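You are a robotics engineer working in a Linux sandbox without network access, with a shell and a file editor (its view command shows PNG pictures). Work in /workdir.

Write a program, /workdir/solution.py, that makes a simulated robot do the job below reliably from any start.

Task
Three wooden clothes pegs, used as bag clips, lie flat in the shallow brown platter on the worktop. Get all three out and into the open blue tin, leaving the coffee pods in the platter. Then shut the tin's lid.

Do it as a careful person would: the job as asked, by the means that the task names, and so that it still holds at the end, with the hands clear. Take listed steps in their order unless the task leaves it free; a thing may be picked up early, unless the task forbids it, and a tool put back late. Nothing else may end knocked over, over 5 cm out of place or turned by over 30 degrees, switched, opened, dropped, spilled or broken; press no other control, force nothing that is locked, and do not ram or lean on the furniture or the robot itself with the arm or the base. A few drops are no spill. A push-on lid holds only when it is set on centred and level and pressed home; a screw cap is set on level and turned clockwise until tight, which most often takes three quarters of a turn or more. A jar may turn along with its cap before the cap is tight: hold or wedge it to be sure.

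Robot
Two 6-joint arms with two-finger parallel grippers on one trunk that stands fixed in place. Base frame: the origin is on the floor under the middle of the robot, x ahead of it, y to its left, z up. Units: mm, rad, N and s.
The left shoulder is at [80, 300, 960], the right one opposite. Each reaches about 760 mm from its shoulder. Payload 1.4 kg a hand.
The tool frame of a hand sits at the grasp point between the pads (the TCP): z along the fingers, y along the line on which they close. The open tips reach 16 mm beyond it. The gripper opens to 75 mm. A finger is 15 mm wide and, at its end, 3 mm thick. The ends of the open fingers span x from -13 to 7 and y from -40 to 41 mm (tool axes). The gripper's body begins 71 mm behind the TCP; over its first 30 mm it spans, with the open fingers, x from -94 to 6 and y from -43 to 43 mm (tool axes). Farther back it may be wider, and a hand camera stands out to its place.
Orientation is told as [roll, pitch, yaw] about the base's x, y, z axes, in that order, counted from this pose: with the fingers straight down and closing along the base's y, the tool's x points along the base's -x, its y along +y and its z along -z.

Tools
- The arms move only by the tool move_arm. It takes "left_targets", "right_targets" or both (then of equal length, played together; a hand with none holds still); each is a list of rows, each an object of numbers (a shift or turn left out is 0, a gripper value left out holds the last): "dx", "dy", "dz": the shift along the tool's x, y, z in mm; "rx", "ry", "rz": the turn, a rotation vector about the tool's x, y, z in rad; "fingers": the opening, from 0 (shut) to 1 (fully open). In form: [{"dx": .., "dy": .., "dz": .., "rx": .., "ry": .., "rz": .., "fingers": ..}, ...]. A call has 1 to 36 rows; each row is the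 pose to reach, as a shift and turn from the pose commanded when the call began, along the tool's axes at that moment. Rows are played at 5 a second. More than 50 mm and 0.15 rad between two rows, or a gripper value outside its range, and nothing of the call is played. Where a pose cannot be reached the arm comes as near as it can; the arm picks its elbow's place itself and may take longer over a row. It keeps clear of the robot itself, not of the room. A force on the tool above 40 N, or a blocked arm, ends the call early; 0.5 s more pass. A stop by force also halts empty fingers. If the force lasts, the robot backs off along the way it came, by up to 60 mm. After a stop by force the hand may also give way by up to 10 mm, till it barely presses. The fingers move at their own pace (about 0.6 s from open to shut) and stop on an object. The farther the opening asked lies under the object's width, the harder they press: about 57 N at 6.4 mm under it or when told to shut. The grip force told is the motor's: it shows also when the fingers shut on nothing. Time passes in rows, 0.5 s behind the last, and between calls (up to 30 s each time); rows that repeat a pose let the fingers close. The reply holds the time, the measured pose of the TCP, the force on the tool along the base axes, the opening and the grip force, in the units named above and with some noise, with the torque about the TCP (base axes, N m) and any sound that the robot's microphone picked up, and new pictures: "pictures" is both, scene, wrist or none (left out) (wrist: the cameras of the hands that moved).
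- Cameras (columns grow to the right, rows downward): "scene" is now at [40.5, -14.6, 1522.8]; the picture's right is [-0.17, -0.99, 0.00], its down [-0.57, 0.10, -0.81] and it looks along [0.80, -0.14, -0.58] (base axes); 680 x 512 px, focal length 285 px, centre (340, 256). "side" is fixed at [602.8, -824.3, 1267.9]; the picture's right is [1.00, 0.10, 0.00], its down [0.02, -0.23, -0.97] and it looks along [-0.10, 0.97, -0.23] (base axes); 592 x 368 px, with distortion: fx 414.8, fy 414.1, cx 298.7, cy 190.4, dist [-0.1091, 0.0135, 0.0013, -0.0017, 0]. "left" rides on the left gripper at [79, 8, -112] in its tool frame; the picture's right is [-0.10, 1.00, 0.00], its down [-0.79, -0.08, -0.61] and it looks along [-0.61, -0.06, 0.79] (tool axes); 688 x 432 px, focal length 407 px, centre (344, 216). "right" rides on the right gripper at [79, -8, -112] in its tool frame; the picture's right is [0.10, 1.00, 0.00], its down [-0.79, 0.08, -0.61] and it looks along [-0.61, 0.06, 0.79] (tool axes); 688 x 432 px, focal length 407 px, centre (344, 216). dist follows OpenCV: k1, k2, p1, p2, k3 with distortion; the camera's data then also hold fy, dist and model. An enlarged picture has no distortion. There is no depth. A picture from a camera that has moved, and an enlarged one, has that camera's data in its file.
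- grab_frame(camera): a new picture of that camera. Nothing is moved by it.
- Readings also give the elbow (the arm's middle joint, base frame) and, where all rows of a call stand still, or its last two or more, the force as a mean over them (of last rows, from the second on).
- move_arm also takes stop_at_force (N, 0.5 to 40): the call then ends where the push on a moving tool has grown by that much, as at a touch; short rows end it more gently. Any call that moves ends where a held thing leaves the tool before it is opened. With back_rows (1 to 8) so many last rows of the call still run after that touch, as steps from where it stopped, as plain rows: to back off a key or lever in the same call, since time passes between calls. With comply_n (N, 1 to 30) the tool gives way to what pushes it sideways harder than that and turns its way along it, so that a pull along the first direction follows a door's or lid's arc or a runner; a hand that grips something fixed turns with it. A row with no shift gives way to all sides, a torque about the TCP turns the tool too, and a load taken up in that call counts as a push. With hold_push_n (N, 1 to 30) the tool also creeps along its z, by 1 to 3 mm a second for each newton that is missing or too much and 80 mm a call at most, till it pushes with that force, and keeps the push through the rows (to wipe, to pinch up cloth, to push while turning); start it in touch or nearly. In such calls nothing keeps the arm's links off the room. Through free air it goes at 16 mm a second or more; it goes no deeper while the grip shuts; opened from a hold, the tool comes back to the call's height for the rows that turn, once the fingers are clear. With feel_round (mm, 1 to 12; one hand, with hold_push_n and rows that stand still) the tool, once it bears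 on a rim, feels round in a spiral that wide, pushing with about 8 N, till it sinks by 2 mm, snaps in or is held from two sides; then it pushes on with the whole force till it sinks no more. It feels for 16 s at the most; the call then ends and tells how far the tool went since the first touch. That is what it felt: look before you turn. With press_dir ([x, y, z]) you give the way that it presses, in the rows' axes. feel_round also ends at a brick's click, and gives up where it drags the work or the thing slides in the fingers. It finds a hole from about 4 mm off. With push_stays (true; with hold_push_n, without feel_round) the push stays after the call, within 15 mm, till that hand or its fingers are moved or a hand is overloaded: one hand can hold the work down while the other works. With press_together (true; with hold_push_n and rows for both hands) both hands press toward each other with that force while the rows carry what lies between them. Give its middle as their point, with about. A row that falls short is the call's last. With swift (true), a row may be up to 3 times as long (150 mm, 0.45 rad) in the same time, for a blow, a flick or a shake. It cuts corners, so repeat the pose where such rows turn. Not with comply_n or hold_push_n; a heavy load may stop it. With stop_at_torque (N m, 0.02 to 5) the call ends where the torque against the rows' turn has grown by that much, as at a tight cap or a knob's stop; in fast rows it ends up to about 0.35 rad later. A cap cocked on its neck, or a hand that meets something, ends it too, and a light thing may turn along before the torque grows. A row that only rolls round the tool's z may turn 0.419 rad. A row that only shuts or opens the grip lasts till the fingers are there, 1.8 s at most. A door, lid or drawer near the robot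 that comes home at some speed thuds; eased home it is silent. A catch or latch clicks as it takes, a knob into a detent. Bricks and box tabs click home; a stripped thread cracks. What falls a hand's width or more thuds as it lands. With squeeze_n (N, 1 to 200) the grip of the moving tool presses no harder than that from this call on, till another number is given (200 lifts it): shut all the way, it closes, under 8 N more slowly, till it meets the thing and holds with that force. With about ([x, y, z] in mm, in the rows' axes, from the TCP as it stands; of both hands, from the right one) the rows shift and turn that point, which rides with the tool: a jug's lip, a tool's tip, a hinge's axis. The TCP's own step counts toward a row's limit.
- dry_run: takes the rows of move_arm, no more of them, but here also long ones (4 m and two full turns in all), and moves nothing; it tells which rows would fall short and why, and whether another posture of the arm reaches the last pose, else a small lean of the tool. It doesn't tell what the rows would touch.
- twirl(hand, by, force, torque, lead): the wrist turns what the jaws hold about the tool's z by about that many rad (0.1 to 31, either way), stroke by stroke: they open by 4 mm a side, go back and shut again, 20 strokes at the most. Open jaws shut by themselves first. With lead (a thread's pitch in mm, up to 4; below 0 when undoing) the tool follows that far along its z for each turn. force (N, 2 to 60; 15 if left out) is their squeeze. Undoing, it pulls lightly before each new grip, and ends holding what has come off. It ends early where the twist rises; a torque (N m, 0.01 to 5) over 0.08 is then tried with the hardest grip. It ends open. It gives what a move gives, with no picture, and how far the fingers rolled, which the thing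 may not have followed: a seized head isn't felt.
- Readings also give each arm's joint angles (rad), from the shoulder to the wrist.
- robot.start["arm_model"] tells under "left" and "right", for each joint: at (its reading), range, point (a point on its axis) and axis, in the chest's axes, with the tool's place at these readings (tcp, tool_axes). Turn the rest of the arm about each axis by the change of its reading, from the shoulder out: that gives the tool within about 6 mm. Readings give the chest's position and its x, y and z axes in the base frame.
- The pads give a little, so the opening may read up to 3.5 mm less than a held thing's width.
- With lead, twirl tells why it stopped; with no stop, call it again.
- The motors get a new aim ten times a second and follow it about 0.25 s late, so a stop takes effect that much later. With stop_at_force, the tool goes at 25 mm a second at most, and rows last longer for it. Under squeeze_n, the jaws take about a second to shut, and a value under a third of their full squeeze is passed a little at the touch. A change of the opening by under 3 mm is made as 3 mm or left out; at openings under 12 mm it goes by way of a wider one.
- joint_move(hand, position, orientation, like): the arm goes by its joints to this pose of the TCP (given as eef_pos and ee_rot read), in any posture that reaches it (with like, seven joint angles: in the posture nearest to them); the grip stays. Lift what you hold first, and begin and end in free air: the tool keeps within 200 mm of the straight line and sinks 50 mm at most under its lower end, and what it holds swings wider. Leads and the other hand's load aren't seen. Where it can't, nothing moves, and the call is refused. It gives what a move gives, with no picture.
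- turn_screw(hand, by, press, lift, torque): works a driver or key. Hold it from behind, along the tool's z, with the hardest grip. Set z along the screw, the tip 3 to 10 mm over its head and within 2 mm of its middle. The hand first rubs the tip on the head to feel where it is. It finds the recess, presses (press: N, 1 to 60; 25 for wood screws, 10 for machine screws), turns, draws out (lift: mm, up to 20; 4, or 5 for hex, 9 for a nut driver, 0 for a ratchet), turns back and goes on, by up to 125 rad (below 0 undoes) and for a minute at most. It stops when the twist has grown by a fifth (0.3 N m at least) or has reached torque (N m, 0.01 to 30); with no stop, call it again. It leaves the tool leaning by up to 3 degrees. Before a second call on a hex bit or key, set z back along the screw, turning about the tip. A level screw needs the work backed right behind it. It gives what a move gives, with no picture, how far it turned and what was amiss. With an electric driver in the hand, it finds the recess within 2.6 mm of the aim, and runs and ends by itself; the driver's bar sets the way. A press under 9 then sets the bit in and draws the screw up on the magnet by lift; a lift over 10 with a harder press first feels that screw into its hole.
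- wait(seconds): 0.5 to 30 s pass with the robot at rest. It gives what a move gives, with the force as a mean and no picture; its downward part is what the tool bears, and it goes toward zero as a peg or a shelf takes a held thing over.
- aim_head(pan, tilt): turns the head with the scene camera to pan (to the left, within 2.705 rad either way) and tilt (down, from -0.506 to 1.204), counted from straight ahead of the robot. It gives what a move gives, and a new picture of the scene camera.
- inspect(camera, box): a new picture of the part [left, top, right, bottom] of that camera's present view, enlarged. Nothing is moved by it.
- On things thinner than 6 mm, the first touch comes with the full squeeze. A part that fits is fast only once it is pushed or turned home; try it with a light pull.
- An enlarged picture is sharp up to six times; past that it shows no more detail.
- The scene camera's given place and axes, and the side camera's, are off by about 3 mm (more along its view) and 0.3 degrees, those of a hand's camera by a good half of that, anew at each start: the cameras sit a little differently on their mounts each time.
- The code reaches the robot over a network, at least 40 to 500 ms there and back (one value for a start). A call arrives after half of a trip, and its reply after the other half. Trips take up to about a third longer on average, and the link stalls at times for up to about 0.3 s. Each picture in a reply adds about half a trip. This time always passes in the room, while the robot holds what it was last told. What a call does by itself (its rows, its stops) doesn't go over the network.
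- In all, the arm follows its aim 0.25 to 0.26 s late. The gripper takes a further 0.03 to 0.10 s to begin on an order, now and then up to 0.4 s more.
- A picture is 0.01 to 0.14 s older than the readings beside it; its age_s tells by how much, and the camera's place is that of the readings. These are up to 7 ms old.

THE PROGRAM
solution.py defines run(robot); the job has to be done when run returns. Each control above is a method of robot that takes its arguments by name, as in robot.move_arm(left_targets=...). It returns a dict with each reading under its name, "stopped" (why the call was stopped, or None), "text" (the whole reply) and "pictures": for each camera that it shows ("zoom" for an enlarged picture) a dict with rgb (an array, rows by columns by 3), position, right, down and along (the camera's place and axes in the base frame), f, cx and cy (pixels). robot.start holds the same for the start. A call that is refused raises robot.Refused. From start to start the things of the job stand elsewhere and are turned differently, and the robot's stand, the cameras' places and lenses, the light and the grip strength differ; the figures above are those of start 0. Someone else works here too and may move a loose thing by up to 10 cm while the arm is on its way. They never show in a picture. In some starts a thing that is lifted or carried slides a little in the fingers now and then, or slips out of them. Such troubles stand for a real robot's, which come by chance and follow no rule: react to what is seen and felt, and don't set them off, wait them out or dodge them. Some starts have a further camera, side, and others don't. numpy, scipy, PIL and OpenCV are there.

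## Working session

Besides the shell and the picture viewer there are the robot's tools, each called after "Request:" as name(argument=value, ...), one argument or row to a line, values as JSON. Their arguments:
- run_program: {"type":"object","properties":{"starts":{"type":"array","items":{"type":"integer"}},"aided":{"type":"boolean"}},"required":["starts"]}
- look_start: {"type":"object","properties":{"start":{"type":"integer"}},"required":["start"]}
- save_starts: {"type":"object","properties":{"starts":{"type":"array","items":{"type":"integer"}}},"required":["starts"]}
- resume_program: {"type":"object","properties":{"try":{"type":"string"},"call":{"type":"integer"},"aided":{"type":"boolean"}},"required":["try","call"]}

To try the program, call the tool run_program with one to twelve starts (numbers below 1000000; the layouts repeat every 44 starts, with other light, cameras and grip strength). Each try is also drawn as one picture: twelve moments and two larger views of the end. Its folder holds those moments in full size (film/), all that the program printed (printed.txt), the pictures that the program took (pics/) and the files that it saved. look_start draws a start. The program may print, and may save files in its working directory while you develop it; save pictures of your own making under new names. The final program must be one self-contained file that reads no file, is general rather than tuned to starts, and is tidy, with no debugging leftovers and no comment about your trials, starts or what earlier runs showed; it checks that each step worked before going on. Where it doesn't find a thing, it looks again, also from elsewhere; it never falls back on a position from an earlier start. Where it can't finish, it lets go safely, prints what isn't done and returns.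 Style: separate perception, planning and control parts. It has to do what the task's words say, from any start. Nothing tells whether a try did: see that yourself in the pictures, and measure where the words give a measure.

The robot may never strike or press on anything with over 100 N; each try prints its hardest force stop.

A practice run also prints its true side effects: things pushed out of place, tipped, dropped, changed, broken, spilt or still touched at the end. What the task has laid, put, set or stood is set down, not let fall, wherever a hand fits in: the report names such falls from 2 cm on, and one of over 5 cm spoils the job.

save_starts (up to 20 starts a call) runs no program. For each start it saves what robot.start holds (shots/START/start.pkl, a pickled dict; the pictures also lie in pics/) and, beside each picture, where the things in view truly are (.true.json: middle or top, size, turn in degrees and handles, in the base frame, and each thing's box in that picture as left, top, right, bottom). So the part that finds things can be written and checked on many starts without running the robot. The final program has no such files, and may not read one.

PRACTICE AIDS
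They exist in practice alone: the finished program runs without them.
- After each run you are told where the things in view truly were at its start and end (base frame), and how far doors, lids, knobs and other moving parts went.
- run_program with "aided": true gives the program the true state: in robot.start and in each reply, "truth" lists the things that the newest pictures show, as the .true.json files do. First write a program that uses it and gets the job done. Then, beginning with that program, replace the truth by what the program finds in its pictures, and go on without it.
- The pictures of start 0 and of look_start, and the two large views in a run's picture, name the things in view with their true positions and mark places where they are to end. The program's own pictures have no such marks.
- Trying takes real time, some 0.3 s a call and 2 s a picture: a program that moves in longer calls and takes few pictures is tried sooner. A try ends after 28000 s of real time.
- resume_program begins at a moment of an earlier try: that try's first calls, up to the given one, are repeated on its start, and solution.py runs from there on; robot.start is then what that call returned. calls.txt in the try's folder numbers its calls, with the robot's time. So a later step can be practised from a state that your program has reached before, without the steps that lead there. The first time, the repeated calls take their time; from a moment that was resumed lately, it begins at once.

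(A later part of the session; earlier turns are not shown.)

```bash
cd /workdir && ls && wc -l dev/*.py && cat dev/a_model.py
```

```text
__pycache__
an.sh
build.sh
data
dev
dev_bak1
dev_bak2
ed.py
f.sh
lg.sh
mk_probe.py
mont.py
ov.py
pics
pv.py
runs
shots
solution.py
start0
summ.py
t1.py
t10.py
t11.py
t12.py
t2.py
t3.py
t4.py
t5.py
t6.py
t7.py
t8.py
t9.py
t_lid.py
t_peg.py
t_plan.py
t_rim.py
t_room.py
t_sight.py
t_sim.py
t_st.py
t_startpos.py
t_tin.py
t_wood.py
   416 dev/a_model.py
   434 dev/b_see.py
   474 dev/c_plan.py
    31 dev/common.py
   187 dev/d_hand.py
   410 dev/e_job.py
    79 dev/kin.py
    36 dev/x_log.py
    41 dev/x_main.py
    29 dev/x_truth.py
  2137 total
"""Put the three clothes pegs from the platter into the blue tin and shut its lid.

Parts: geometry (shapes and kinematics), perception (pictures to poses),
planning (poses to paths) and control (paths to motion, and the job itself).
Lengths are in mm and angles in rad, in the robot's base frame.
"""
from collections import Counter
from dataclasses import dataclass, field, replace
from itertools import accumulate, takewhile

import cv2
import numpy as np
from scipy import ndimage, optimize
from scipy.spatial.transform import Rotation

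# =============================================================================
# Geometry
# =============================================================================

UP = np.array([0.0, 0.0, 1.0])
TOOL_DOWN = np.diag([-1.0, 1.0, -1.0])   # tool axes when the fingers point straight down
TIP = np.array([-1.0, 0.0, 16.0])        # middle of the fingertips, tool frame
FULL_OPENING = 75.0
WORKTOP_Z = 880.0
PEG_COUNT = 3


def wrap(angle):
    return (angle + np.pi) % (2 * np.pi) - np.pi


def heading(angle):
    """Level unit vector(s) at an angle from the x axis."""
    return np.stack([np.cos(angle), np.sin(angle), np.zeros_like(angle)], -1)


def turn(axis, angle):
    """Rotation matrices about the x (0), y (1) or z (2) axis."""
    angle = np.asarray(angle, float)
    i, j = (axis + 1) % 3, (axis + 2) % 3
    matrix = np.zeros(angle.shape + (3, 3))
    matrix[..., axis, axis] = 1.0
    matrix[..., i, i] = matrix[..., j, j] = np.cos(angle)
    matrix[..., j, i] = np.sin(angle)
    matrix[..., i, j] = -np.sin(angle)
    return matrix


def hinge(value):
    return np.maximum(value, 0.0)


def corner_distance(*gaps):
    """Signed distance to a convex corner, from the signed distances to its faces."""
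    return np.sqrt(sum(hinge(gap) ** 2 for gap in gaps)) + np.minimum(np.maximum.reduce(gaps), 0.0)


def box_distance(points, centre, axes, half):
    gaps = np.abs((points - centre) @ axes) - half
    return corner_distance(gaps[..., 0], gaps[..., 1], gaps[..., 2])


def rounded_box(half, rounding, low, high):
    """Points round the top and the foot of an upright box or cylinder."""
    angles = (np.arange(24) + 0.5) * np.pi / 12
    ring = np.sign(heading(angles)) * np.append(np.subtract(half, rounding), 0.0) + rounding * heading(angles)
    return np.vstack([ring + UP * low, ring + UP * high])


def minimise(residuals, start, probe, rounds=25):
    """Levenberg-Marquardt; residuals maps a batch of parameter rows to rows of residuals."""
    x = np.array(start, float)
    probe = np.broadcast_to(np.asarray(probe, float), x.shape)
    eye = np.eye(len(x))
    damping, cost = 1e-4, np.inf
    for _ in range(rounds):
        rows = residuals(np.vstack([x, x + eye * probe]))
        slopes = rows[1:] - rows[0]
        cost = rows[0] @ rows[0]
        dampings = damping * np.array([0.1, 1.0, 10.0, 100.0, 1e3, 1e4])
        steps = [np.linalg.solve(slopes @ slopes.T + d * eye, -slopes @ rows[0]) for d in dampings]
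        trials = x + np.array(steps) * probe
        costs = (residuals(trials) ** 2).sum(1)
        best = np.argmin(costs)
        if costs[best] >= cost:
            break
        gain = cost - costs[best]
        x, cost, damping = trials[best], costs[best], max(dampings[best], 1e-8)
        if gain < 1e-3 * cost:
            break
    return x, cost


@dataclass(frozen=True)
class Peg:
    centre: np.ndarray
    axes: np.ndarray            # columns: toward the head, across, up

    HALF = np.array([36.0, 6.5, 5.0])
    JAW = np.array([(36.0, 0.5, 5.0), (36.0, 6.0, 5.0), (-36.0, 6.0, 5.0), (-36.0, 4.6, 5.0), (-4.0, 0.5, 5.0)])

    @property
    def yaw(self):
        return np.arctan2(self.axes[1, 0], self.axes[0, 0])

    def distance(self, points):
        return box_distance(points, self.centre, self.axes, self.HALF)

    def outline(self):
        """Points along the four long edges."""
        grid = [(a, b, c) for a in np.linspace(-1, 1, 5) for b in (-1, 1) for c in (-1, 1)]
        return self.centre + (np.array(grid) * self.HALF) @ self.axes.T

    def faces(self):
        """Corners of the two wooden halves' top faces."""
        return [self.centre + (self.JAW * (1.0, side, 1.0)) @ self.axes.T for side in (-1.0, 1.0)]


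@dataclass(frozen=True)
class Pod:
    xy: np.ndarray

    RADIUS = 20.0
    TOP = WORKTOP_Z + 29.0

    def outline(self):
        return np.append(self.xy, self.TOP) + self.RADIUS * heading(np.arange(24) * np.pi / 12)

    def distance(self, points):
        return corner_distance(np.linalg.norm(points[..., :2] - self.xy, axis=-1) - self.RADIUS,
                               points[..., 2] - self.TOP)


@dataclass(frozen=True)
class Platter:
    xy: np.ndarray

    RADIUS = 145.0
    FLAT_RADIUS = 97.0
    FLOOR = WORKTOP_Z + 6.0
    RIM = WORKTOP_Z + 38.0
    SLOPE = np.arctan2(RIM - FLOOR, RADIUS - FLAT_RADIUS)

    def outline(self):
        """Points along the rim, inside its bright bevel."""
        return np.append(self.xy, self.RIM - 2.5) + (self.RADIUS - 2.0) * heading(np.arange(120) * np.pi / 60)

    def radius_of(self, points):
        return np.linalg.norm(points[..., :2] - self.xy, axis=-1)

    def surface(self, points):
        """Height of whatever a thing lies on there: the platter's inside or the worktop."""
        radius = self.radius_of(points)
        inside = self.FLOOR + hinge(radius - self.FLAT_RADIUS) * np.tan(self.SLOPE)
        return np.where(radius < self.RADIUS, inside, WORKTOP_Z)

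    def wall_distance(self, points):
        """Distance to the sloping wall, a thin cone."""
        out, up = self.radius_of(points) - self.RADIUS, points[..., 2] - self.RIM
        along = out * np.cos(self.SLOPE) + up * np.sin(self.SLOPE)
        across = up * np.cos(self.SLOPE) - out * np.sin(self.SLOPE)
        return corner_distance(along, np.abs(across + 2.5) - 2.5)

    def lying_peg(self, xy, yaw):
        """A peg at rest there, with each end on whatever lies under it."""
        ends = np.append(xy, 0.0) + heading(yaw) * np.array([[-0.9], [0.9]]) * Peg.HALF[0]
        low, high = self.surface(ends)
        slope = np.arctan2(high - low, 1.8 * Peg.HALF[0])
        return Peg(np.append(xy, (low + high) / 2 + Peg.HALF[2]), turn(2, yaw) @ turn(1, -slope))


@dataclass(frozen=True)
class Tin:
    xy: np.ndarray
    yaw: float                  # from the tin's middle toward its hinge
    lid: float                  # 0 is shut

    HALF = np.array([42.5, 47.5])
    ROUNDING = 7.0
    WALL = 2.0
    FLOOR = WORKTOP_Z + 3.0
    RIM = WORKTOP_Z + 115.0
    LID_OPEN = np.radians(105.0)
    LID_MIDDLE = np.array([46.5, 0.0, 4.0])     # lid frame: from the hinge, along it, outward
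    LID_HALF = np.array([44.0, 48.5, 3.0])
    TAB_MIDDLE = np.array([97.0, 0.0, 4.0])
    TAB_HALF = np.array([8.0, 18.0, 2.0])
    BODY_POINTS = rounded_box(HALF, ROUNDING, WORKTOP_Z, RIM)
    LID_POINTS = LID_MIDDLE + rounded_box(LID_HALF[:2], 2.0, -LID_HALF[2], LID_HALF[2])
    TAB_POINTS = TAB_MIDDLE + rounded_box(TAB_HALF[:2], 1.0, -TAB_HALF[2], TAB_HALF[2])

    @property
    def pivot(self):
        return np.append(self.xy, self.RIM + 1.0) + 45.0 * heading(self.yaw)

    def lid_axes(self, angle=None):
        return turn(2, self.yaw + np.pi) @ turn(1, -(self.lid if angle is None else angle))

    def outlines(self):
        """Points round the body, the lid and the lid's metal tab."""
        pivot, axes = self.pivot, self.lid_axes()
        return [np.append(self.xy, 0.0) + self.BODY_POINTS @ turn(2, self.yaw).T,
                pivot + self.LID_POINTS @ axes.T, pivot + self.TAB_POINTS @ axes.T]

    def rim_corners(self):
        corners = np.array([(x, y, 0.0) for x in (-1, 1) for y in (-1, 1)]) * np.append(self.HALF, 0.0)
        return np.append(self.xy, self.RIM) + corners @ turn(2, self.yaw).T

    def plan_distance(self, points):
        """Signed level distance to the outside of the walls."""
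        gaps = np.abs((points[..., :2] - self.xy) @ turn(2, self.yaw)[:2, :2]) - self.HALF + self.ROUNDING
        return corner_distance(gaps[..., 0], gaps[..., 1]) - self.ROUNDING

    def solid_distance(self, points):
        return corner_distance(self.plan_distance(points), points[..., 2] - self.RIM)

    def well_distance(self, points):
        """Room round points that have to stay inside the walls or above them."""
        return corner_distance(-self.plan_distance(points) - self.WALL, points[..., 2] - self.RIM)

    def lid_distance(self, points, angle=None):
        local = (points - self.pivot) @ self.lid_axes(angle)
        return np.minimum(box_distance(local, self.LID_MIDDLE, np.eye(3), self.LID_HALF),
                          box_distance(local, self.TAB_MIDDLE, np.eye(3), self.TAB_HALF))


@dataclass(frozen=True)
class Worktop:
    inward: np.ndarray          # level unit vector from the front edge toward the wall
    edge: float                 # where the front edge lies along it

    FREE_STRIP = 265.0          # appliances stand behind a strip this deep
    FREE_SPAN = 290.0           # and farther than this to either side of the platter

    @property
    def along(self):
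        return np.array([-self.inward[1], self.inward[0]])

    def depth(self, points):
        return points[..., :2] @ self.inward - self.edge


@dataclass(frozen=True)
class Scene:
    worktop: Worktop
    platter: Platter
    tin: Tin
    pegs: list = field(default_factory=list)
    pods: list = field(default_factory=list)

    def without(self, peg):
        return replace(self, pegs=[other for other in self.pegs if other is not peg])

    def ground_distance(self, points):
        in_platter = self.platter.radius_of(points) < Platter.FLAT_RADIUS + 8.0
        level = np.where(in_platter, Platter.FLOOR, WORKTOP_Z)
        return corner_distance(points[..., 2] - level, -self.worktop.depth(points))

    def appliance_distance(self, points):
        return corner_distance(Worktop.FREE_STRIP - self.worktop.depth(points),
                               Platter.RADIUS + 15.0 - self.platter.radius_of(points))

    def small_things_distance(self, points):
        distance = np.full(points.shape[:-1], 100.0)
        low = points[..., 2] < Pod.TOP + 35.0
        if low.any() and (self.pegs or self.pods):
            distance[low] = np.minimum.reduce([thing.distance(points[low]) for thing in self.pegs + self.pods])
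        return distance


def tool_pose(grip):
    """TCP and tool axes for rows of (fingertip x, y, z, azimuth, tilt, lean).

    The fingers are tilted from straight down toward the azimuth, about the line on which
    they close; lean raises that line from level.
    """
    grip = np.asarray(grip, float)
    axes = turn(2, grip[..., 3]) @ turn(0, grip[..., 5]) @ turn(1, -grip[..., 4]) @ TOOL_DOWN
    return grip[..., :3] - axes @ TIP, axes


def finger_points(opening):
    """Points on the outside of the two wedge-shaped fingers, tool frame."""
    slope = [(16, -8), (8, -15), (0, -22), (-8, -29), (-16, -36), (-24, -43), (-32, -51),
             (-40, -59), (-48, -70), (-54, -82), (-61, -101), (-71, -102), (-80, -102)]
    points = []
    for z, back in slope:
        outer = opening / 2 + 3.0 + 21.0 * min(1.0, (16.0 - z) / 68.0)
        for x in np.linspace(7.0, back, 2 + int((7.0 - back) / 45.0)):
            points += [(x, outer, z), (x, -outer, z)]
        if z > -60 and opening < 20.0:
            points += [(7.0, 0.0, z), (back, 0.0, z)]
    return np.array(points)


def carried(points, tcp, axes):
    """Tool-frame points in the base frame, for one pose or a batch of them."""
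    return tcp[..., None, :] + points @ np.swapaxes(axes, -1, -2)


def wrist_angles(axes, swivel):
    """Pitch from straight down, sideways swing and roll of a tool, in the arm's plane."""
    local = turn(2, -swivel) @ axes
    pitch = np.arctan2(local[..., 0, 2], -local[..., 2, 2])
    cos, sin = np.cos(pitch), np.sin(pitch)
    roll = np.arctan2(local[..., 0, 1] * cos + local[..., 2, 1] * sin,
                      -local[..., 0, 0] * cos - local[..., 2, 0] * sin)
    return pitch, np.arcsin(np.clip(local[..., 1, 2], -1.0, 1.0)), roll


def read_pose(reply, hand):
    """TCP and tool axes as the motors read them."""
    axes = Rotation.from_euler("xyz", reply[hand + "_ee_rot"]).as_matrix() @ TOOL_DOWN
    return np.array(reply[hand + "_eef_pos"], float), axes


class ArmModel:
    """Closed-form kinematics of one arm, and balls that cover its hand, wrist and forearm.

    A stance is a row (fingertip x, y, z, pitch, swing, roll) that tells where the hand truly is.
    shift and twist hold how far the true hand was last seen from where the motors read it.
    """

    def __init__(self, start, hand):
        model = start["arm_model"][hand]
        chest, chest_axes = np.array(start["chest position"]), np.array(start["chest axes"])
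        points = chest + np.array(model["point"]) @ chest_axes
        roll_axis = np.array(model["axis"][6]) @ chest_axes
        tcp = chest + np.array(model["tcp"]) @ chest_axes
        wrist = points[6] + roll_axis * ((points[5] - points[6]) @ roll_axis)
        upper, fore = points[3] - points[1], points[4] - points[3]
        self.hand = hand
        self.side = 1.0 if hand == "left" else -1.0
        self.shift, self.twist, self.sightings = np.zeros(3), np.eye(3), []
        self.base = np.append(points[0][:2], points[1][2])
        self.offset = np.linalg.norm(points[1] - self.base)
        self.upper, self.fore = np.linalg.norm(upper), np.linalg.norm(fore)
        self.link = np.linalg.norm(wrist - points[4])
        self.wrist = np.array(model["tool_axes"]) @ chest_axes @ (wrist - tcp)
        self.crank = model["at"][3] - np.arccos(upper @ fore / self.upper / self.fore)
        ranges = np.array(model["range"])[[1, 3, 4, 5, 6]]
        ranges[3] -= ranges[3].mean()
        self.low, self.high = ranges.T
        plate = [(x, y, -91, 11) for x in (-83, -57, -31, -5) for y in (-32, -11, 11, 32)
                 if x in (-83, -5) or abs(y) > 20]
        motor = [(-44, 0, -120, 30), (-44, 0, -143, 32), (-87, 0, -112, 20), (*self.wrist, 46)]
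        camera = [(x, self.side * x / 10, -122, 8) for x in (-4, 14, 32, 50, 66)] + [(86, self.side * 9, -122, 20)]
        self.balls = np.array(plate + motor + camera, float)
        self.parts = np.cumsum([len(plate) + len(motor), len(camera), 1])     # where the camera, the wrist's motor and the forearm begin
        self.radii = np.append(self.balls[:, 3], [42.0, 44.0, 40.0, 40.0, 40.0, 40.0])
        picture, (tcp, axes) = start["pictures"][hand], read_pose(start, hand)
        self.eye = (np.array(picture["position"]) - tcp) @ axes
        self.eye_axes = axes.T @ np.array([picture[name] for name in ("right", "down", "along")]).T
        self.eye_field = np.array([picture["cx"], picture["cy"]]) / picture["f"]

    def note_sighting(self, error):
        self.shift, self.twist = error[:3], Rotation.from_rotvec(error[3:]).as_matrix()
        self.sightings.append(error)

    def bearing(self, point):
        return np.arctan2(point[..., 1] - self.base[1], point[..., 0] - self.base[0])

    def pose(self, stance):
        stance = np.asarray(stance, float)
        axes = (turn(2, self.bearing(stance)) @ turn(1, -stance[..., 3]) @ turn(0, stance[..., 4])
                @ TOOL_DOWN @ turn(2, stance[..., 5]))
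        return stance[..., :3] - axes @ TIP, axes

    def stance(self, tcp, axes):
        tip = tcp + axes @ TIP
        return np.concatenate([tip, np.stack(wrist_angles(axes, self.bearing(tip)), -1)], -1)

    def as_read(self, tcp, axes):
        read = self.twist.T @ axes
        return tcp + (axes - read) @ TIP - self.shift, read

    def as_true(self, tcp, axes):
        true = self.twist @ axes
        return tcp + (axes - true) @ TIP + self.shift, true

    def in_picture(self, tcp, axes, points):
        """Where points lie in the hand's picture, from -1 to 1 across and down, for a batch of poses."""
        local = ((points - tcp[:, None]) @ axes - self.eye) @ self.eye_axes
        return local[..., :2] / np.maximum(local[..., 2:], 30.0) / self.eye_field

    def press_levers(self, tcp, axes):
        """The lever arms by which a push from below on the fingertips bends the wrist's three joints."""
        wrist = tcp + axes @ self.wrist
        out, pitch = heading(self.bearing(wrist)), wrist_angles(axes, self.bearing(wrist))[0][..., None]
        moment = np.cross(tcp + axes @ TIP - wrist, UP)
        joints = np.stack([np.cross(out, UP), out * np.cos(pitch) + UP * np.sin(pitch), axes[..., 2]], -2)
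        return np.abs((joints @ moment[..., None])[..., 0] + self.link * np.sin(pitch) * (1.0, 0.0, 0.0))

    def posture(self, tcp, axes):
        """Room to the joints' ends and to full stretch (about mm at the hand), and the balls' middles."""
        read_tcp, read_axes = self.as_read(tcp, axes)
        wrist = read_tcp + read_axes @ self.wrist
        swivel = self.bearing(wrist)
        pitch, swing, roll = wrist_angles(read_axes, swivel)
        out = np.linalg.norm((wrist - self.base)[..., :2], axis=-1) - self.offset - self.link * np.sin(pitch)
        up = wrist[..., 2] - self.base[2] + self.link * np.cos(pitch)
        span = np.hypot(out, up)
        bend = np.arccos(np.clip((span ** 2 - self.upper ** 2 - self.fore ** 2) / (2 * self.upper * self.fore), -1, 1))
        shoulder = np.arctan2(out, up) - np.arctan2(self.fore * np.sin(bend), self.upper + self.fore * np.cos(bend))
        elbow = bend + self.crank
        joints = np.stack([shoulder, elbow, np.pi - pitch - shoulder - elbow, swing, roll], -1)
        room = np.concatenate([np.minimum(joints - self.low, self.high - joints) * 150.0,
                               (self.upper + self.fore - span)[..., None]], -1)
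        share = np.linspace(0.0, 0.8, 5)
        level = out[..., None] + (self.upper * np.sin(shoulder) - out)[..., None] * share
        height = up[..., None] + (self.upper * np.cos(shoulder) - up)[..., None] * share
        forearm = self.base + heading(swivel)[..., None, :] * (self.offset + level)[..., None] + UP * height[..., None]
        motor = tcp + axes @ self.wrist + 66.0 * (heading(swivel) * np.cos(pitch)[..., None] + UP * np.sin(pitch)[..., None])
        return room, np.concatenate([carried(self.balls[:, :3], tcp, axes), motor[..., None, :], forearm], -2)
```

```bash
cd /workdir && cat dev/b_see.py | head -520
```

```text
# =============================================================================
# Perception
# =============================================================================

WORKTOP_COLOUR = np.array([190.0, 165.0, 150.0])
WORK_AREA = np.array([(250.0, -650.0), (1050.0, 650.0)])    # the part of the worktop's plane that is searched


class View:
    """A picture, its camera, and a mask of the pixels that nothing is known to cover."""

    def __init__(self, picture, white=None):
        self.rgb = cv2.GaussianBlur(np.asarray(picture["rgb"], np.float32), (0, 0), 0.7)
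        self.position = np.array(picture["position"], float)
        self.axes = np.array([picture[name] for name in ("right", "down", "along")], float).T
        self.focal = float(picture["f"])
        self.middle = np.array([picture["cx"], picture["cy"]]) - 0.5
        self.open = np.ones(self.rgb.shape[:2], bool)
        self.white = worktop_colour(self) if white is None else white     # the worktop's colour to this camera

    def correct(self, tip, error):
        """Move the camera along with the hand that carries it."""
        shift, twist = error[:3], Rotation.from_rotvec(error[3:]).as_matrix()
        self.position, self.axes = tip + shift + twist @ (self.position - tip), twist @ self.axes

    def project(self, points):
        local = (points - self.position) @ self.axes
        return self.middle + self.focal * local[..., :2] / np.maximum(local[..., 2:], 15.0)

    def at_height(self, pixel, height):
        """Where a pixel's ray meets a level plane."""
        ray = self.axes @ np.append((pixel - self.middle) / self.focal, 1.0)
        return (self.position + ray * (height - self.position[2]) / min(ray[2], -0.01))[:2]

    def silhouette(self, outlines, shrink=1):
        """Mask of convex things, each given by points round it."""
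        mask = np.zeros(np.floor_divide(self.open.shape, shrink), np.uint8)
        for points in outlines:
            pixels = np.clip((self.project(points) + 0.5) / shrink - 0.5, -5e3, 5e3)
            cv2.fillConvexPoly(mask, cv2.convexHull(np.round(pixels * 16).astype(np.int32)), 1, shift=4)
        return mask

    def hide(self, outlines, margin=0):
        self.open = self.open & ~cv2.dilate(self.silhouette(outlines), np.ones((2 * margin + 1,) * 2)).astype(bool)

    def shows(self, points):
        """For each point, whether it is in the picture and uncovered."""
        column, row = np.moveaxis(np.round(self.project(points)).astype(int), -1, 0)
        height, width = self.open.shape
        inside = (column >= 0) & (column < width) & (row >= 0) & (row < height)
        return inside & self.open[np.clip(row, 0, height - 1), np.clip(column, 0, width - 1)]

    def sample(self, layer, points):
        """A layer's values at a grid of points; NaN where they don't show."""
        pixels = self.project(points).astype(np.float32)
        values = cv2.remap(np.asarray(layer, np.float32), pixels, None, cv2.INTER_LINEAR)
        values[~self.shows(points)] = np.nan
        return values


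class Evidence:
    """How much each pixel of a view speaks for (1) or against (-1) a kind of thing."""

    def __init__(self, view, layer, level, spread, shrink=1, least=-1.0):
        """The thing is where the layer exceeds the level; its edges lie half way up the layer's steps."""
        self.view, self.shrink = view, shrink
        high, low = (ndimage.uniform_filter(pick(layer, 7), 5) for pick in (ndimage.maximum_filter, ndimage.minimum_filter))
        level = np.where((high > level) & (low < level) & (high - low > spread), (high + low) / 2, level)
        self.layer = np.clip((layer - level) / spread, least, 1.0) * view.open
        size = tuple(np.floor_divide(layer.shape[::-1], shrink))
        self.small = cv2.resize(self.layer.astype(np.float32), size, interpolation=cv2.INTER_AREA)

    def score(self, outlines):
        """Pixels for, less pixels against, within the things' silhouette."""
        return float(self.small[self.view.silhouette(outlines, self.shrink).view(bool)].sum()) * self.shrink ** 2

    def agreement(self, outlines):
        """From 0 (none) to 1: how well the evidence changes sides along the part of a silhouette that shows."""
        inside = self.view.silhouette(outlines)
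        kernel = np.ones((2 * max(2, int(0.04 * np.sqrt(inside.sum()))) + 1,) * 2)
        inner, outer = (self.layer[band] for band in (inside > cv2.erode(inside, kernel), cv2.dilate(inside, kernel) > inside))
        return (inner.sum() / (np.abs(inner).sum() + 30.0) - outer.sum() / (np.abs(outer).sum() + 30.0)) / 2


def climb(score, start, steps, finest=0.1):
    """Nelder-Mead search for the highest score."""
    simplex = np.vstack([np.zeros(len(steps)), np.eye(len(steps))])
    result = optimize.minimize(lambda x: -score(start + x * steps), simplex[0], method="Nelder-Mead",
                               options=dict(initial_simplex=simplex, xatol=finest, fatol=np.inf, maxfev=150 * len(steps)))
    return start + result.x * steps, -result.fun


def grid(low, high, step, height):
    """Level grid of points; rows go along x and columns along y."""
    x, y = np.meshgrid(*(np.arange(a, b, step) for a, b in zip(low, high)), indexing="ij")
    return np.stack([x, y, np.full(x.shape, height)], -1)


def blueness(rgb):
    return (rgb[..., 2] - rgb[..., 0]) / (rgb.sum(-1) + 25.0)


def blue_evidence(view, shrink):
    """The tin's paint. Its label, its depths and its sheen look grey, so only warm colours count fully against it."""
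    layer = blueness(view.rgb)
    paint = np.percentile(layer[layer > 0.12], 60) if (layer > 0.12).sum() > 50 else 0.3
    least = -np.clip((blueness(view.white) + 0.1 - layer) / 0.07, 0.25, 1.0)
    enclosed = ndimage.binary_erosion(ndimage.binary_fill_holes(layer > 0.25 * paint), iterations=2)
    layer = np.where(enclosed, np.maximum(layer, 0.5 * paint), np.minimum(layer, paint))
    return Evidence(view, layer, 0.25 * paint, 0.25 * paint, shrink, least)


def fit_tin(evidence, tin, steps=(8.0, 8.0, 0.15, 0.15), finest=0.03):
    def made(x):
        return Tin(x[:2], wrap(x[2]), Tin.LID_OPEN if x[3] > np.pi / 2 else max(x[3], 0.0))    # past upright it falls open

    x, score = climb(lambda x: evidence.score(made(x).outlines()[:2]), np.array([*tin.xy, tin.yaw, tin.lid]), np.array(steps), finest)
    return made(x), score


def blue_places(view):
    """Places in the work area where a blue patch is large enough to be the tin, largest first."""
    count, _, stats, centres = cv2.connectedComponentsWithStats((blue_evidence(view, 1).layer > 0).astype(np.uint8))
    places = []
    for index in 1 + np.argsort(-stats[1:, cv2.CC_STAT_AREA]):
        xy = view.at_height(centres[index], Tin.RIM - 30.0)
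        size = np.sqrt(stats[index, cv2.CC_STAT_AREA]) * np.linalg.norm(np.append(xy, Tin.RIM) - view.position) / view.focal
        if size > 45.0 and (xy > WORK_AREA[0]).all() and (xy < WORK_AREA[1]).all():
            places.append(xy)
    return places


def find_tin(view, before=None):
    """The tin, whichever way it is turned, or None."""
    places = blue_places(view)
    if not places:
        return None
    coarse = blue_evidence(view, 4 if view.focal > 500 else 1)
    seeds = [Tin(xy, yaw, lid) for xy in places[:2] for yaw in np.arange(8) * np.pi / 4 for lid in (Tin.LID_OPEN, 1.15, 0.3)]
    fits = sorted((fit_tin(coarse, seed, (20.0, 20.0, 0.3, 0.1), 0.2) for seed in seeds), key=lambda fit: -fit[1])
    fine = blue_evidence(view, 2 if view.focal > 500 else 1)
    tin, _ = max((fit_tin(fine, tin) for tin, _ in fits[:4]), key=lambda fit: fit[1])
    if before is not None and tin.lid < 0.2:
        tin, _ = fit_tin(fine, replace(tin, yaw=before.yaw), (3.0, 3.0, 0.05, 0.05))
    DBG['tin'] = fine.agreement(tin.outlines()[:2])
    return tin if fine.agreement(tin.outlines()[:2]) > 0.42 else None


def moved_tin(view, before):
    """The tin if a view, in which an arm may hide most of it, has its paint clearly elsewhere than before; or else None."""
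    scale = view.focal / np.linalg.norm(before.pivot - view.position)       # pixels a mm
    paint = ndimage.binary_opening(blueness(view.rgb) > 0.12, iterations=2)

    def stray_paint(tin):
        covered = cv2.dilate(view.silhouette(tin.outlines()[:2]), np.ones((int(12.0 * scale) | 1,) * 2))
        return (paint > covered).sum() / scale ** 2

    DBG['moved'] = [round(stray_paint(before))]
    if stray_paint(before) < 300.0:
        return None
    label = cv2.morphologyEx(paint.astype(np.uint8), cv2.MORPH_CLOSE, np.ones((int(40.0 * scale) | 1,) * 2)).view(bool)
    view.open = view.open & ~label | paint
    evidence = blue_evidence(view, 4)

    def made(x):
        return Tin(before.xy + x[:2], wrap(before.yaw + x[2]), before.lid)

    def score(x):
        return evidence.score(made(x).outlines()[:2]) / scale ** 2 - 0.01 * x[:2] @ x[:2] - 600.0 * x[2] ** 2

    seeds = sorted(grid((-120.0, -120.0), (121.0, 121.0), 20.0, 0.0).reshape(-1, 3), key=score)[-4:]
    x, _ = max((climb(score, seed, np.array([10.0, 10.0, 0.2]), 0.05) for seed in seeds), key=lambda fit: fit[1])
    DBG['moved'] += [round(stray_paint(made(x))), round(score(x) - score(np.zeros(3)))]
    return made(x) if np.linalg.norm(x[:2]) > 12.0 and stray_paint(made(x)) < 0.5 * stray_paint(before) else None


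def worktop_colour(view, worktop=None):
    """The commonest light colour of the work area, or of its free strip once that is known."""
    points = grid(*WORK_AREA, 4.0, WORKTOP_Z)
    colours = view.sample(view.rgb, points)
    usable = np.isfinite(colours[..., 0])
    if worktop is not None:
        usable &= np.abs(worktop.depth(points) / Worktop.FREE_STRIP - 0.5) < 0.4
    if usable.sum() < 100:
        return WORKTOP_COLOUR
    colours = colours[usable]
    low, high = np.percentile(colours[:, 1], (60, 90))
    return np.median(colours[(colours[:, 1] >= low) & (colours[:, 1] <= high)], 0)


def rim_contrast(view, layer, outline, gap):
    """Mean rise of a layer outward across a round outline, over `gap` pixels; a covered part counts for a little."""
    pixels = view.project(outline)
    normals = (np.roll(pixels, 1, 0) - np.roll(pixels, -1, 0)) @ np.array([[0.0, 1.0], [-1.0, 0.0]])
    normals *= np.sign((normals * (pixels - pixels.mean(0))).sum()) / np.linalg.norm(normals, axis=1, keepdims=True)
    inner, outer = cv2.remap(layer, (pixels + gap / 2 * np.array([-normals, normals])).astype(np.float32), None, cv2.INTER_LINEAR)
    return np.where(view.shows(outline), np.tanh((outer - inner) / 0.5), 0.3).mean()


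def lightness(view):
    return np.log(view.rgb[..., 0] + view.rgb[..., 1] + 20.0)


def platter_place(view):
    """Where the work area looks most like a dark disc with a light surround."""
    step = 4.0
    points = grid(WORK_AREA[0] - 200.0, WORK_AREA[1] + 200.0, step, Platter.RIM)
    dark = np.nan_to_num(np.clip(3.0 - 6.7 * view.sample(view.rgb[..., 0], points) / worktop_colour(view)[0], -1.0, 1.0))
    radius = np.linalg.norm(grid((-180.0, -180.0), (181.0, 181.0), step, 0.0), axis=-1) - Platter.RADIUS
    disc, inner, outer = (cv2.filter2D(dark, -1, (ring / ring.sum()).astype(np.float32))
                          for ring in (radius < -20.0, np.abs(radius + 11.0) < 9.0, np.abs(radius - 11.0) < 9.0))
    within = ((points[..., :2] > WORK_AREA[0]) & (points[..., :2] < WORK_AREA[1])).all(-1)
    response = np.where(within, 0.5 * disc + inner - outer, -np.inf)
    DBG['place'] = response.max()
    return points[np.unravel_index(np.argmax(response), response.shape)][:2]


def find_platter(view, near):
    """The platter, whose middle is within a few centimetres of a place, or None."""
    layer = cv2.GaussianBlur(lightness(view), (0, 0), 1.0)
    gap = 5.0 * view.focal / np.linalg.norm(np.append(near, Platter.RIM) - view.position)
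    xy = max(grid(near - 39.0, near + 40.0, 3.0, 0.0)[..., :2].reshape(-1, 2),
             key=lambda xy: rim_contrast(view, layer, Platter(xy).outline(), gap))
    xy, contrast = climb(lambda xy: rim_contrast(view, layer, Platter(xy).outline(), gap), xy, np.full(2, 2.0))
    shown = view.shows(Platter(xy).outline()).mean()
    DBG['platter'] = (contrast, shown)
    return Platter(xy) if contrast > 0.42 and shown > 0.35 else None


def find_worktop(view, platter):
    """The front edge: the first long line before the platter below which the light top ends."""
    underside = WORKTOP_Z - 30.0
    layer = np.log(view.rgb[..., 1] + view.rgb[..., 2] + 20.0)
    depths, spans = np.arange(-480.0, -Platter.RADIUS, 2.0), np.arange(-500.0, 500.0, 8.0)

    def steps(angle):
        points = (np.append(platter.xy, underside) + depths[:, None, None] * heading(angle)
                  + spans[:, None] * heading(angle + np.pi / 2))
        values = view.sample(layer, points)
        return np.nan_to_num(np.clip(values[4:] - values[:-4], -0.4, 0.4)).mean(1)

    angle = max(np.radians(np.arange(-70.0, 71.0, 1.0)), key=lambda angle: steps(angle).max())
    angle = max(angle + np.radians(np.arange(-1.0, 1.1, 0.2)), key=lambda angle: steps(angle).max())
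    rise = steps(angle)
    lines = np.flatnonzero((rise == ndimage.maximum_filter(rise, 15)) & (rise > max(0.1, 0.6 * rise.max())))
    DBG['edge'] = [(depths[i + 2], round(float(rise[i]), 2)) for i in np.flatnonzero((rise == ndimage.maximum_filter(rise, 15)) & (rise > 0.04))]
    return Worktop(heading(angle)[:2], platter.xy @ heading(angle)[:2] + depths[lines[-1] + 2]) if len(lines) else None


def wood_layer(view):
    """High where a pixel is both light and orange, as the pegs are."""
    red, green, blue = np.moveaxis(view.rgb * (view.white[1] / view.white).astype(np.float32), -1, 0)
    return np.minimum(3.0 * (red - blue), 1.5 * green)


def peaks(response, points, least, apart):
    """Indices of a map's highest places, best first and well apart."""
    response, found = np.nan_to_num(response, nan=-np.inf), []
    while response.max() > least:
        found.append(np.unravel_index(np.argmax(response), response.shape))
        response = np.where(apart(points - points[found[-1]], found[-1]), response, -np.inf)
    return found


def masked_means(values, kernels):
    """Means of a map under each kernel; NaN where more than a little of it is covered."""
    shown = np.isfinite(values).astype(np.float32)
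    values, means = np.nan_to_num(values), []
    for kernel in kernels:
        kernel = (kernel / kernel.sum()).astype(np.float32)
        share, total = (cv2.filter2D(part, -1, kernel, borderType=cv2.BORDER_CONSTANT) for part in (shown, values))
        means.append(np.where(share > 0.85, total / np.maximum(share, 0.85), np.nan))
    return means


def peg_evidence(view, pegs):
    """Evidence for pegs that lie about where they are expected: half way from their ground to their wood."""
    layer = wood_layer(view)
    inside = view.silhouette([peg.outline() for peg in pegs])
    near = cv2.dilate(inside, np.ones((31, 31))).view(bool) & view.open
    ground, wood = np.percentile(layer[near], (25, 96)) if near.any() else (0.0, 200.0)
    spread = max(wood - ground, 30.0)
    return Evidence(view, layer, ground + 0.5 * spread, 0.25 * spread)


def find_pegs(view, platter, allowed, low, high, least):
    """Pegs that show whole between two corners: bars that are more like wood than all round them."""
    step = 1.5
    points = grid(low, high, step, 0.0)
    points[..., 2] = platter.surface(points) + 1.6 * Peg.HALF[2]
    values = np.log(hinge(view.sample(wood_layer(view), points)) + 40.0)
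    offsets, yaws, responses = grid((-51.0, -51.0), (52.0, 52.0), step, 0.0), np.arange(24) * np.pi / 24, []
    for yaw in yaws:
        along, across = offsets @ heading(yaw), offsets @ heading(yaw + np.pi / 2)
        parts = [(np.abs(along - middle) < length) & (np.abs(across - side) < 4.0) for middle, side, length in
                 [(-22, 0, 11), (0, 0, 11), (22, 0, 11), (0, -16, 32), (0, 16, 32), (-46, 0, 5), (46, 0, 5)]]
        means = masked_means(values, parts)
        responses.append(0.5 * (np.min(means[:3], 0) + np.mean(means[:3], 0))
                         - 0.7 * np.max(means[3:5], 0) - 0.3 * np.max(means[5:], 0))
    responses = np.nan_to_num(responses, nan=-1.0)
    best, response = yaws[responses.argmax(0)], np.where(allowed(points), responses.max(0), -1.0)

    def apart(shifts, index):
        return (np.abs(shifts @ heading(best[index])) > 55.0) | (np.abs(shifts @ heading(best[index] + np.pi / 2)) > 11.0)

    found = peaks(response, points, least, apart)[:PEG_COUNT]
    DBG['pegs'] = [response[index] for index in found]
    return [fit_peg(view, platter, points[index][:2], best[index]) for index in found]


def fit_peg(view, platter, xy, yaw, flips=(0.0, np.pi)):
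    evidence = peg_evidence(view, [platter.lying_peg(xy, yaw)])
    fits = [climb(lambda x: evidence.score(platter.lying_peg(x[:2], x[2]).faces()), np.append(xy, yaw + flip),
                  np.array([3.0, 3.0, 0.06])) for flip in flips]
    x, _ = max(fits, key=lambda fit: fit[1])
    return platter.lying_peg(x[:2], x[2])


def find_pods(view, platter):
    """Pods in the platter: dull orange discs with a clear edge."""
    step = 1.5
    points = grid(platter.xy - Platter.RADIUS, platter.xy + Platter.RADIUS, step, Pod.TOP)
    values = np.log(hinge(view.sample(wood_layer(view), points)) + 15.0)
    offsets = grid((-30.0, -30.0), (31.0, 31.0), step, 0.0)
    edge = np.linalg.norm(offsets, axis=-1) - Pod.RADIUS
    sector = np.floor(np.arctan2(offsets[..., 1], offsets[..., 0]) / (np.pi / 4)) % 8
    inner, outer = (np.array(masked_means(values, [(np.abs(edge - middle) < 1.8) & (sector == k) for k in range(8)]))
                    for middle in (-3.0, 3.0))
    response = np.tanh((inner - outer) / 0.2).mean(0) - 2.0 * inner.std(0)
    response[platter.radius_of(points) > Platter.FLAT_RADIUS + 15.0] = np.nan
    found = peaks(response, points, 0.55, lambda shifts, _: np.linalg.norm(shifts, axis=-1) > 1.8 * Pod.RADIUS)
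    DBG['pods'] = [response[index] for index in found]
    return [Pod(points[index][:2]) for index in found]


def sight_hand(tip, score, earlier):
    """The hand's error (shift and rotation vector) that makes its camera's picture agree best with the scene.

    score takes a function that brings points of the scene into the frame of the reading.
    The error is expected near those of earlier sightings.
    """
    usual = np.array([7.0, 7.0, 8.0, 0.045, 0.045, 0.045]) * (0.7 if earlier else 1.0)
    expected = np.median(earlier, 0) if earlier else np.zeros(6)

    def loss(x):
        error = expected + x * usual
        twist = Rotation.from_rotvec(error[3:]).as_matrix()
        return 60.0 * x @ x - score(lambda points: tip + (points - tip - error[:3]) @ twist)

    random = np.random.default_rng(0)
    results = [optimize.differential_evolution(loss, [(-3.6, 3.6)] * 6, init=random.normal(scale=spread, size=(45, 6)), maxiter=55,
                                               tol=0.0, recombination=0.9, polish=False, seed=0) for spread in (0.7, 1.7)]
    DBG['sight'] = [round(-r.fun) for r in results]
    return expected + min(results, key=lambda result: result.fun).x * usual


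def tin_score(view, tin):
    evidence, outlines = blue_evidence(view, 2), tin.outlines()[:2]
    return lambda bring: evidence.score([bring(points) for points in outlines])


def platter_score(view, scene):
    """Agreement of a picture with the platter's rim, the pods and the pegs."""
    light, wood = (cv2.GaussianBlur(layer, (0, 0), 1.5) for layer in (lightness(view), -np.log(hinge(wood_layer(view)) + 15.0)))
    evidence = peg_evidence(view, scene.pegs) if scene.pegs else None
    faces, rim, pods = [face for peg in scene.pegs for face in peg.faces()], scene.platter.outline(), [pod.outline() for pod in scene.pods]

    def score(bring):
        return (3000.0 * rim_contrast(view, light, bring(rim), 6.0)
                + sum(400.0 * rim_contrast(view, wood, bring(pod), 5.0) for pod in pods)
                + (evidence.score([bring(face) for face in faces]) if faces else 0.0))
    return score


def hand_outlines(tcp, axes, opening):
    """The two fingers and the gripper's body, as its own camera sees them."""
    points = finger_points(opening)
    parts = [np.vstack([side, side * (1.0, 0.0, 1.0) + (0.0, sign * opening / 2, 0.0)])
             for sign in (-1.0, 1.0) for side in [points[points[:, 1] * sign > 0.0]]]
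    body = np.array([(x, y, z) for x in (-100.0, 10.0) for y in (-62.0, 62.0) for z in (-85.0, -58.0)])
    return [carried(part, tcp, axes) for part in (*parts, body)]


def arm_outlines(arm, tcp, axes, opening):
    """The hand, its camera and the forearm, as the head camera sees them."""
    corners = np.array([(x, y, z) for x in (-1, 0, 1) for y in (-1, 0, 1) for z in (-1, 0, 1) if x or y or z])
    shells = (arm.posture(tcp, axes)[1][:, None]
              + arm.radii[:, None, None] * corners / np.linalg.norm(corners, axis=1, keepdims=True))
    *parts, forearm = (part.reshape(-1, 3) for part in np.split(shells, arm.parts))
    return [*hand_outlines(tcp, axes, opening), *parts, np.vstack([forearm, forearm + 60.0 * UP])]


def confirm_peg(view, platter, peg):
    """The peg as a close view shows it, or None if it doesn't lie about there."""
    seen = fit_peg(view, platter, peg.centre[:2], peg.yaw, (0.0,))
    evidence = peg_evidence(view, [seen])
    log('  confirm', round(evidence.agreement(seen.faces()), 2), seen.centre - peg.centre, round(evidence.score(peg.faces()) / (1 + view.silhouette(peg.faces()).sum()), 2))
    if evidence.agreement(seen.faces()) > 0.3 and np.linalg.norm(seen.centre - peg.centre) < 15.0:
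        return seen
    return peg if evidence.score(peg.faces()) > 0.3 * view.silhouette(peg.faces()).sum() else None


def updated(scene, view, in_platter):
    """The scene with the small things that a view shows, in the platter or else on the worktop; hidden ones are kept."""
    platter = scene.platter

    def within(points):
        if in_platter:
            return platter.radius_of(points) < Platter.RADIUS - 15.0
        return ((platter.radius_of(points) > Platter.RADIUS) & (scene.worktop.depth(points) > -10.0)
                & (scene.worktop.depth(points) < Worktop.FREE_STRIP))

    reach = Platter.RADIUS + 40.0 if in_platter else 420.0
    pegs = find_pegs(view, platter, within, platter.xy - reach, platter.xy + reach, 0.42 if in_platter else 0.3)
    if pegs: log('   found', in_platter, np.round(np.array(DBG['pegs'], float), 2).tolist())
    pegs += [old for old in scene.pegs if all(np.linalg.norm(old.centre - new.centre) > 18.0 for new in pegs)
             and not (within(old.centre) and view.shows(old.centre + (old.outline() - old.centre) * 1.5).all())]
    pods = find_pods(view, platter) if in_platter else []
    pods += [old for old in scene.pods if all(np.linalg.norm(old.xy - new.xy) > Pod.RADIUS for new in pods)
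             and not (in_platter and view.shows(old.outline() + 0.4 * (old.outline() - old.outline().mean(0))).all())]
    return replace(scene, pegs=pegs, pods=pods)


def blind_spot(scene, views, in_platter):
    """Middle of the patch of the platter, or of the worktop round the tin, that the views miss; None if there is none."""
    points = grid(scene.platter.xy - 400.0, scene.platter.xy + 400.0, 10.0, 0.0)
    points[..., 2] = scene.platter.surface(points) + Peg.HALF[2]
    radius, depth, gap = scene.platter.radius_of(points), scene.worktop.depth(points), scene.tin.plan_distance(points)
    if in_platter:
        patch = radius < Platter.FLAT_RADIUS + 20.0
    else:
        patch = (radius > Platter.RADIUS) & (depth > 0.0) & (depth < Worktop.FREE_STRIP) & (gap > 0.0) & (gap < 200.0)
    patch &= ~np.any([view.shows(points) for view in views], 0)
    return points[patch].mean(0) if patch.any() else None
```

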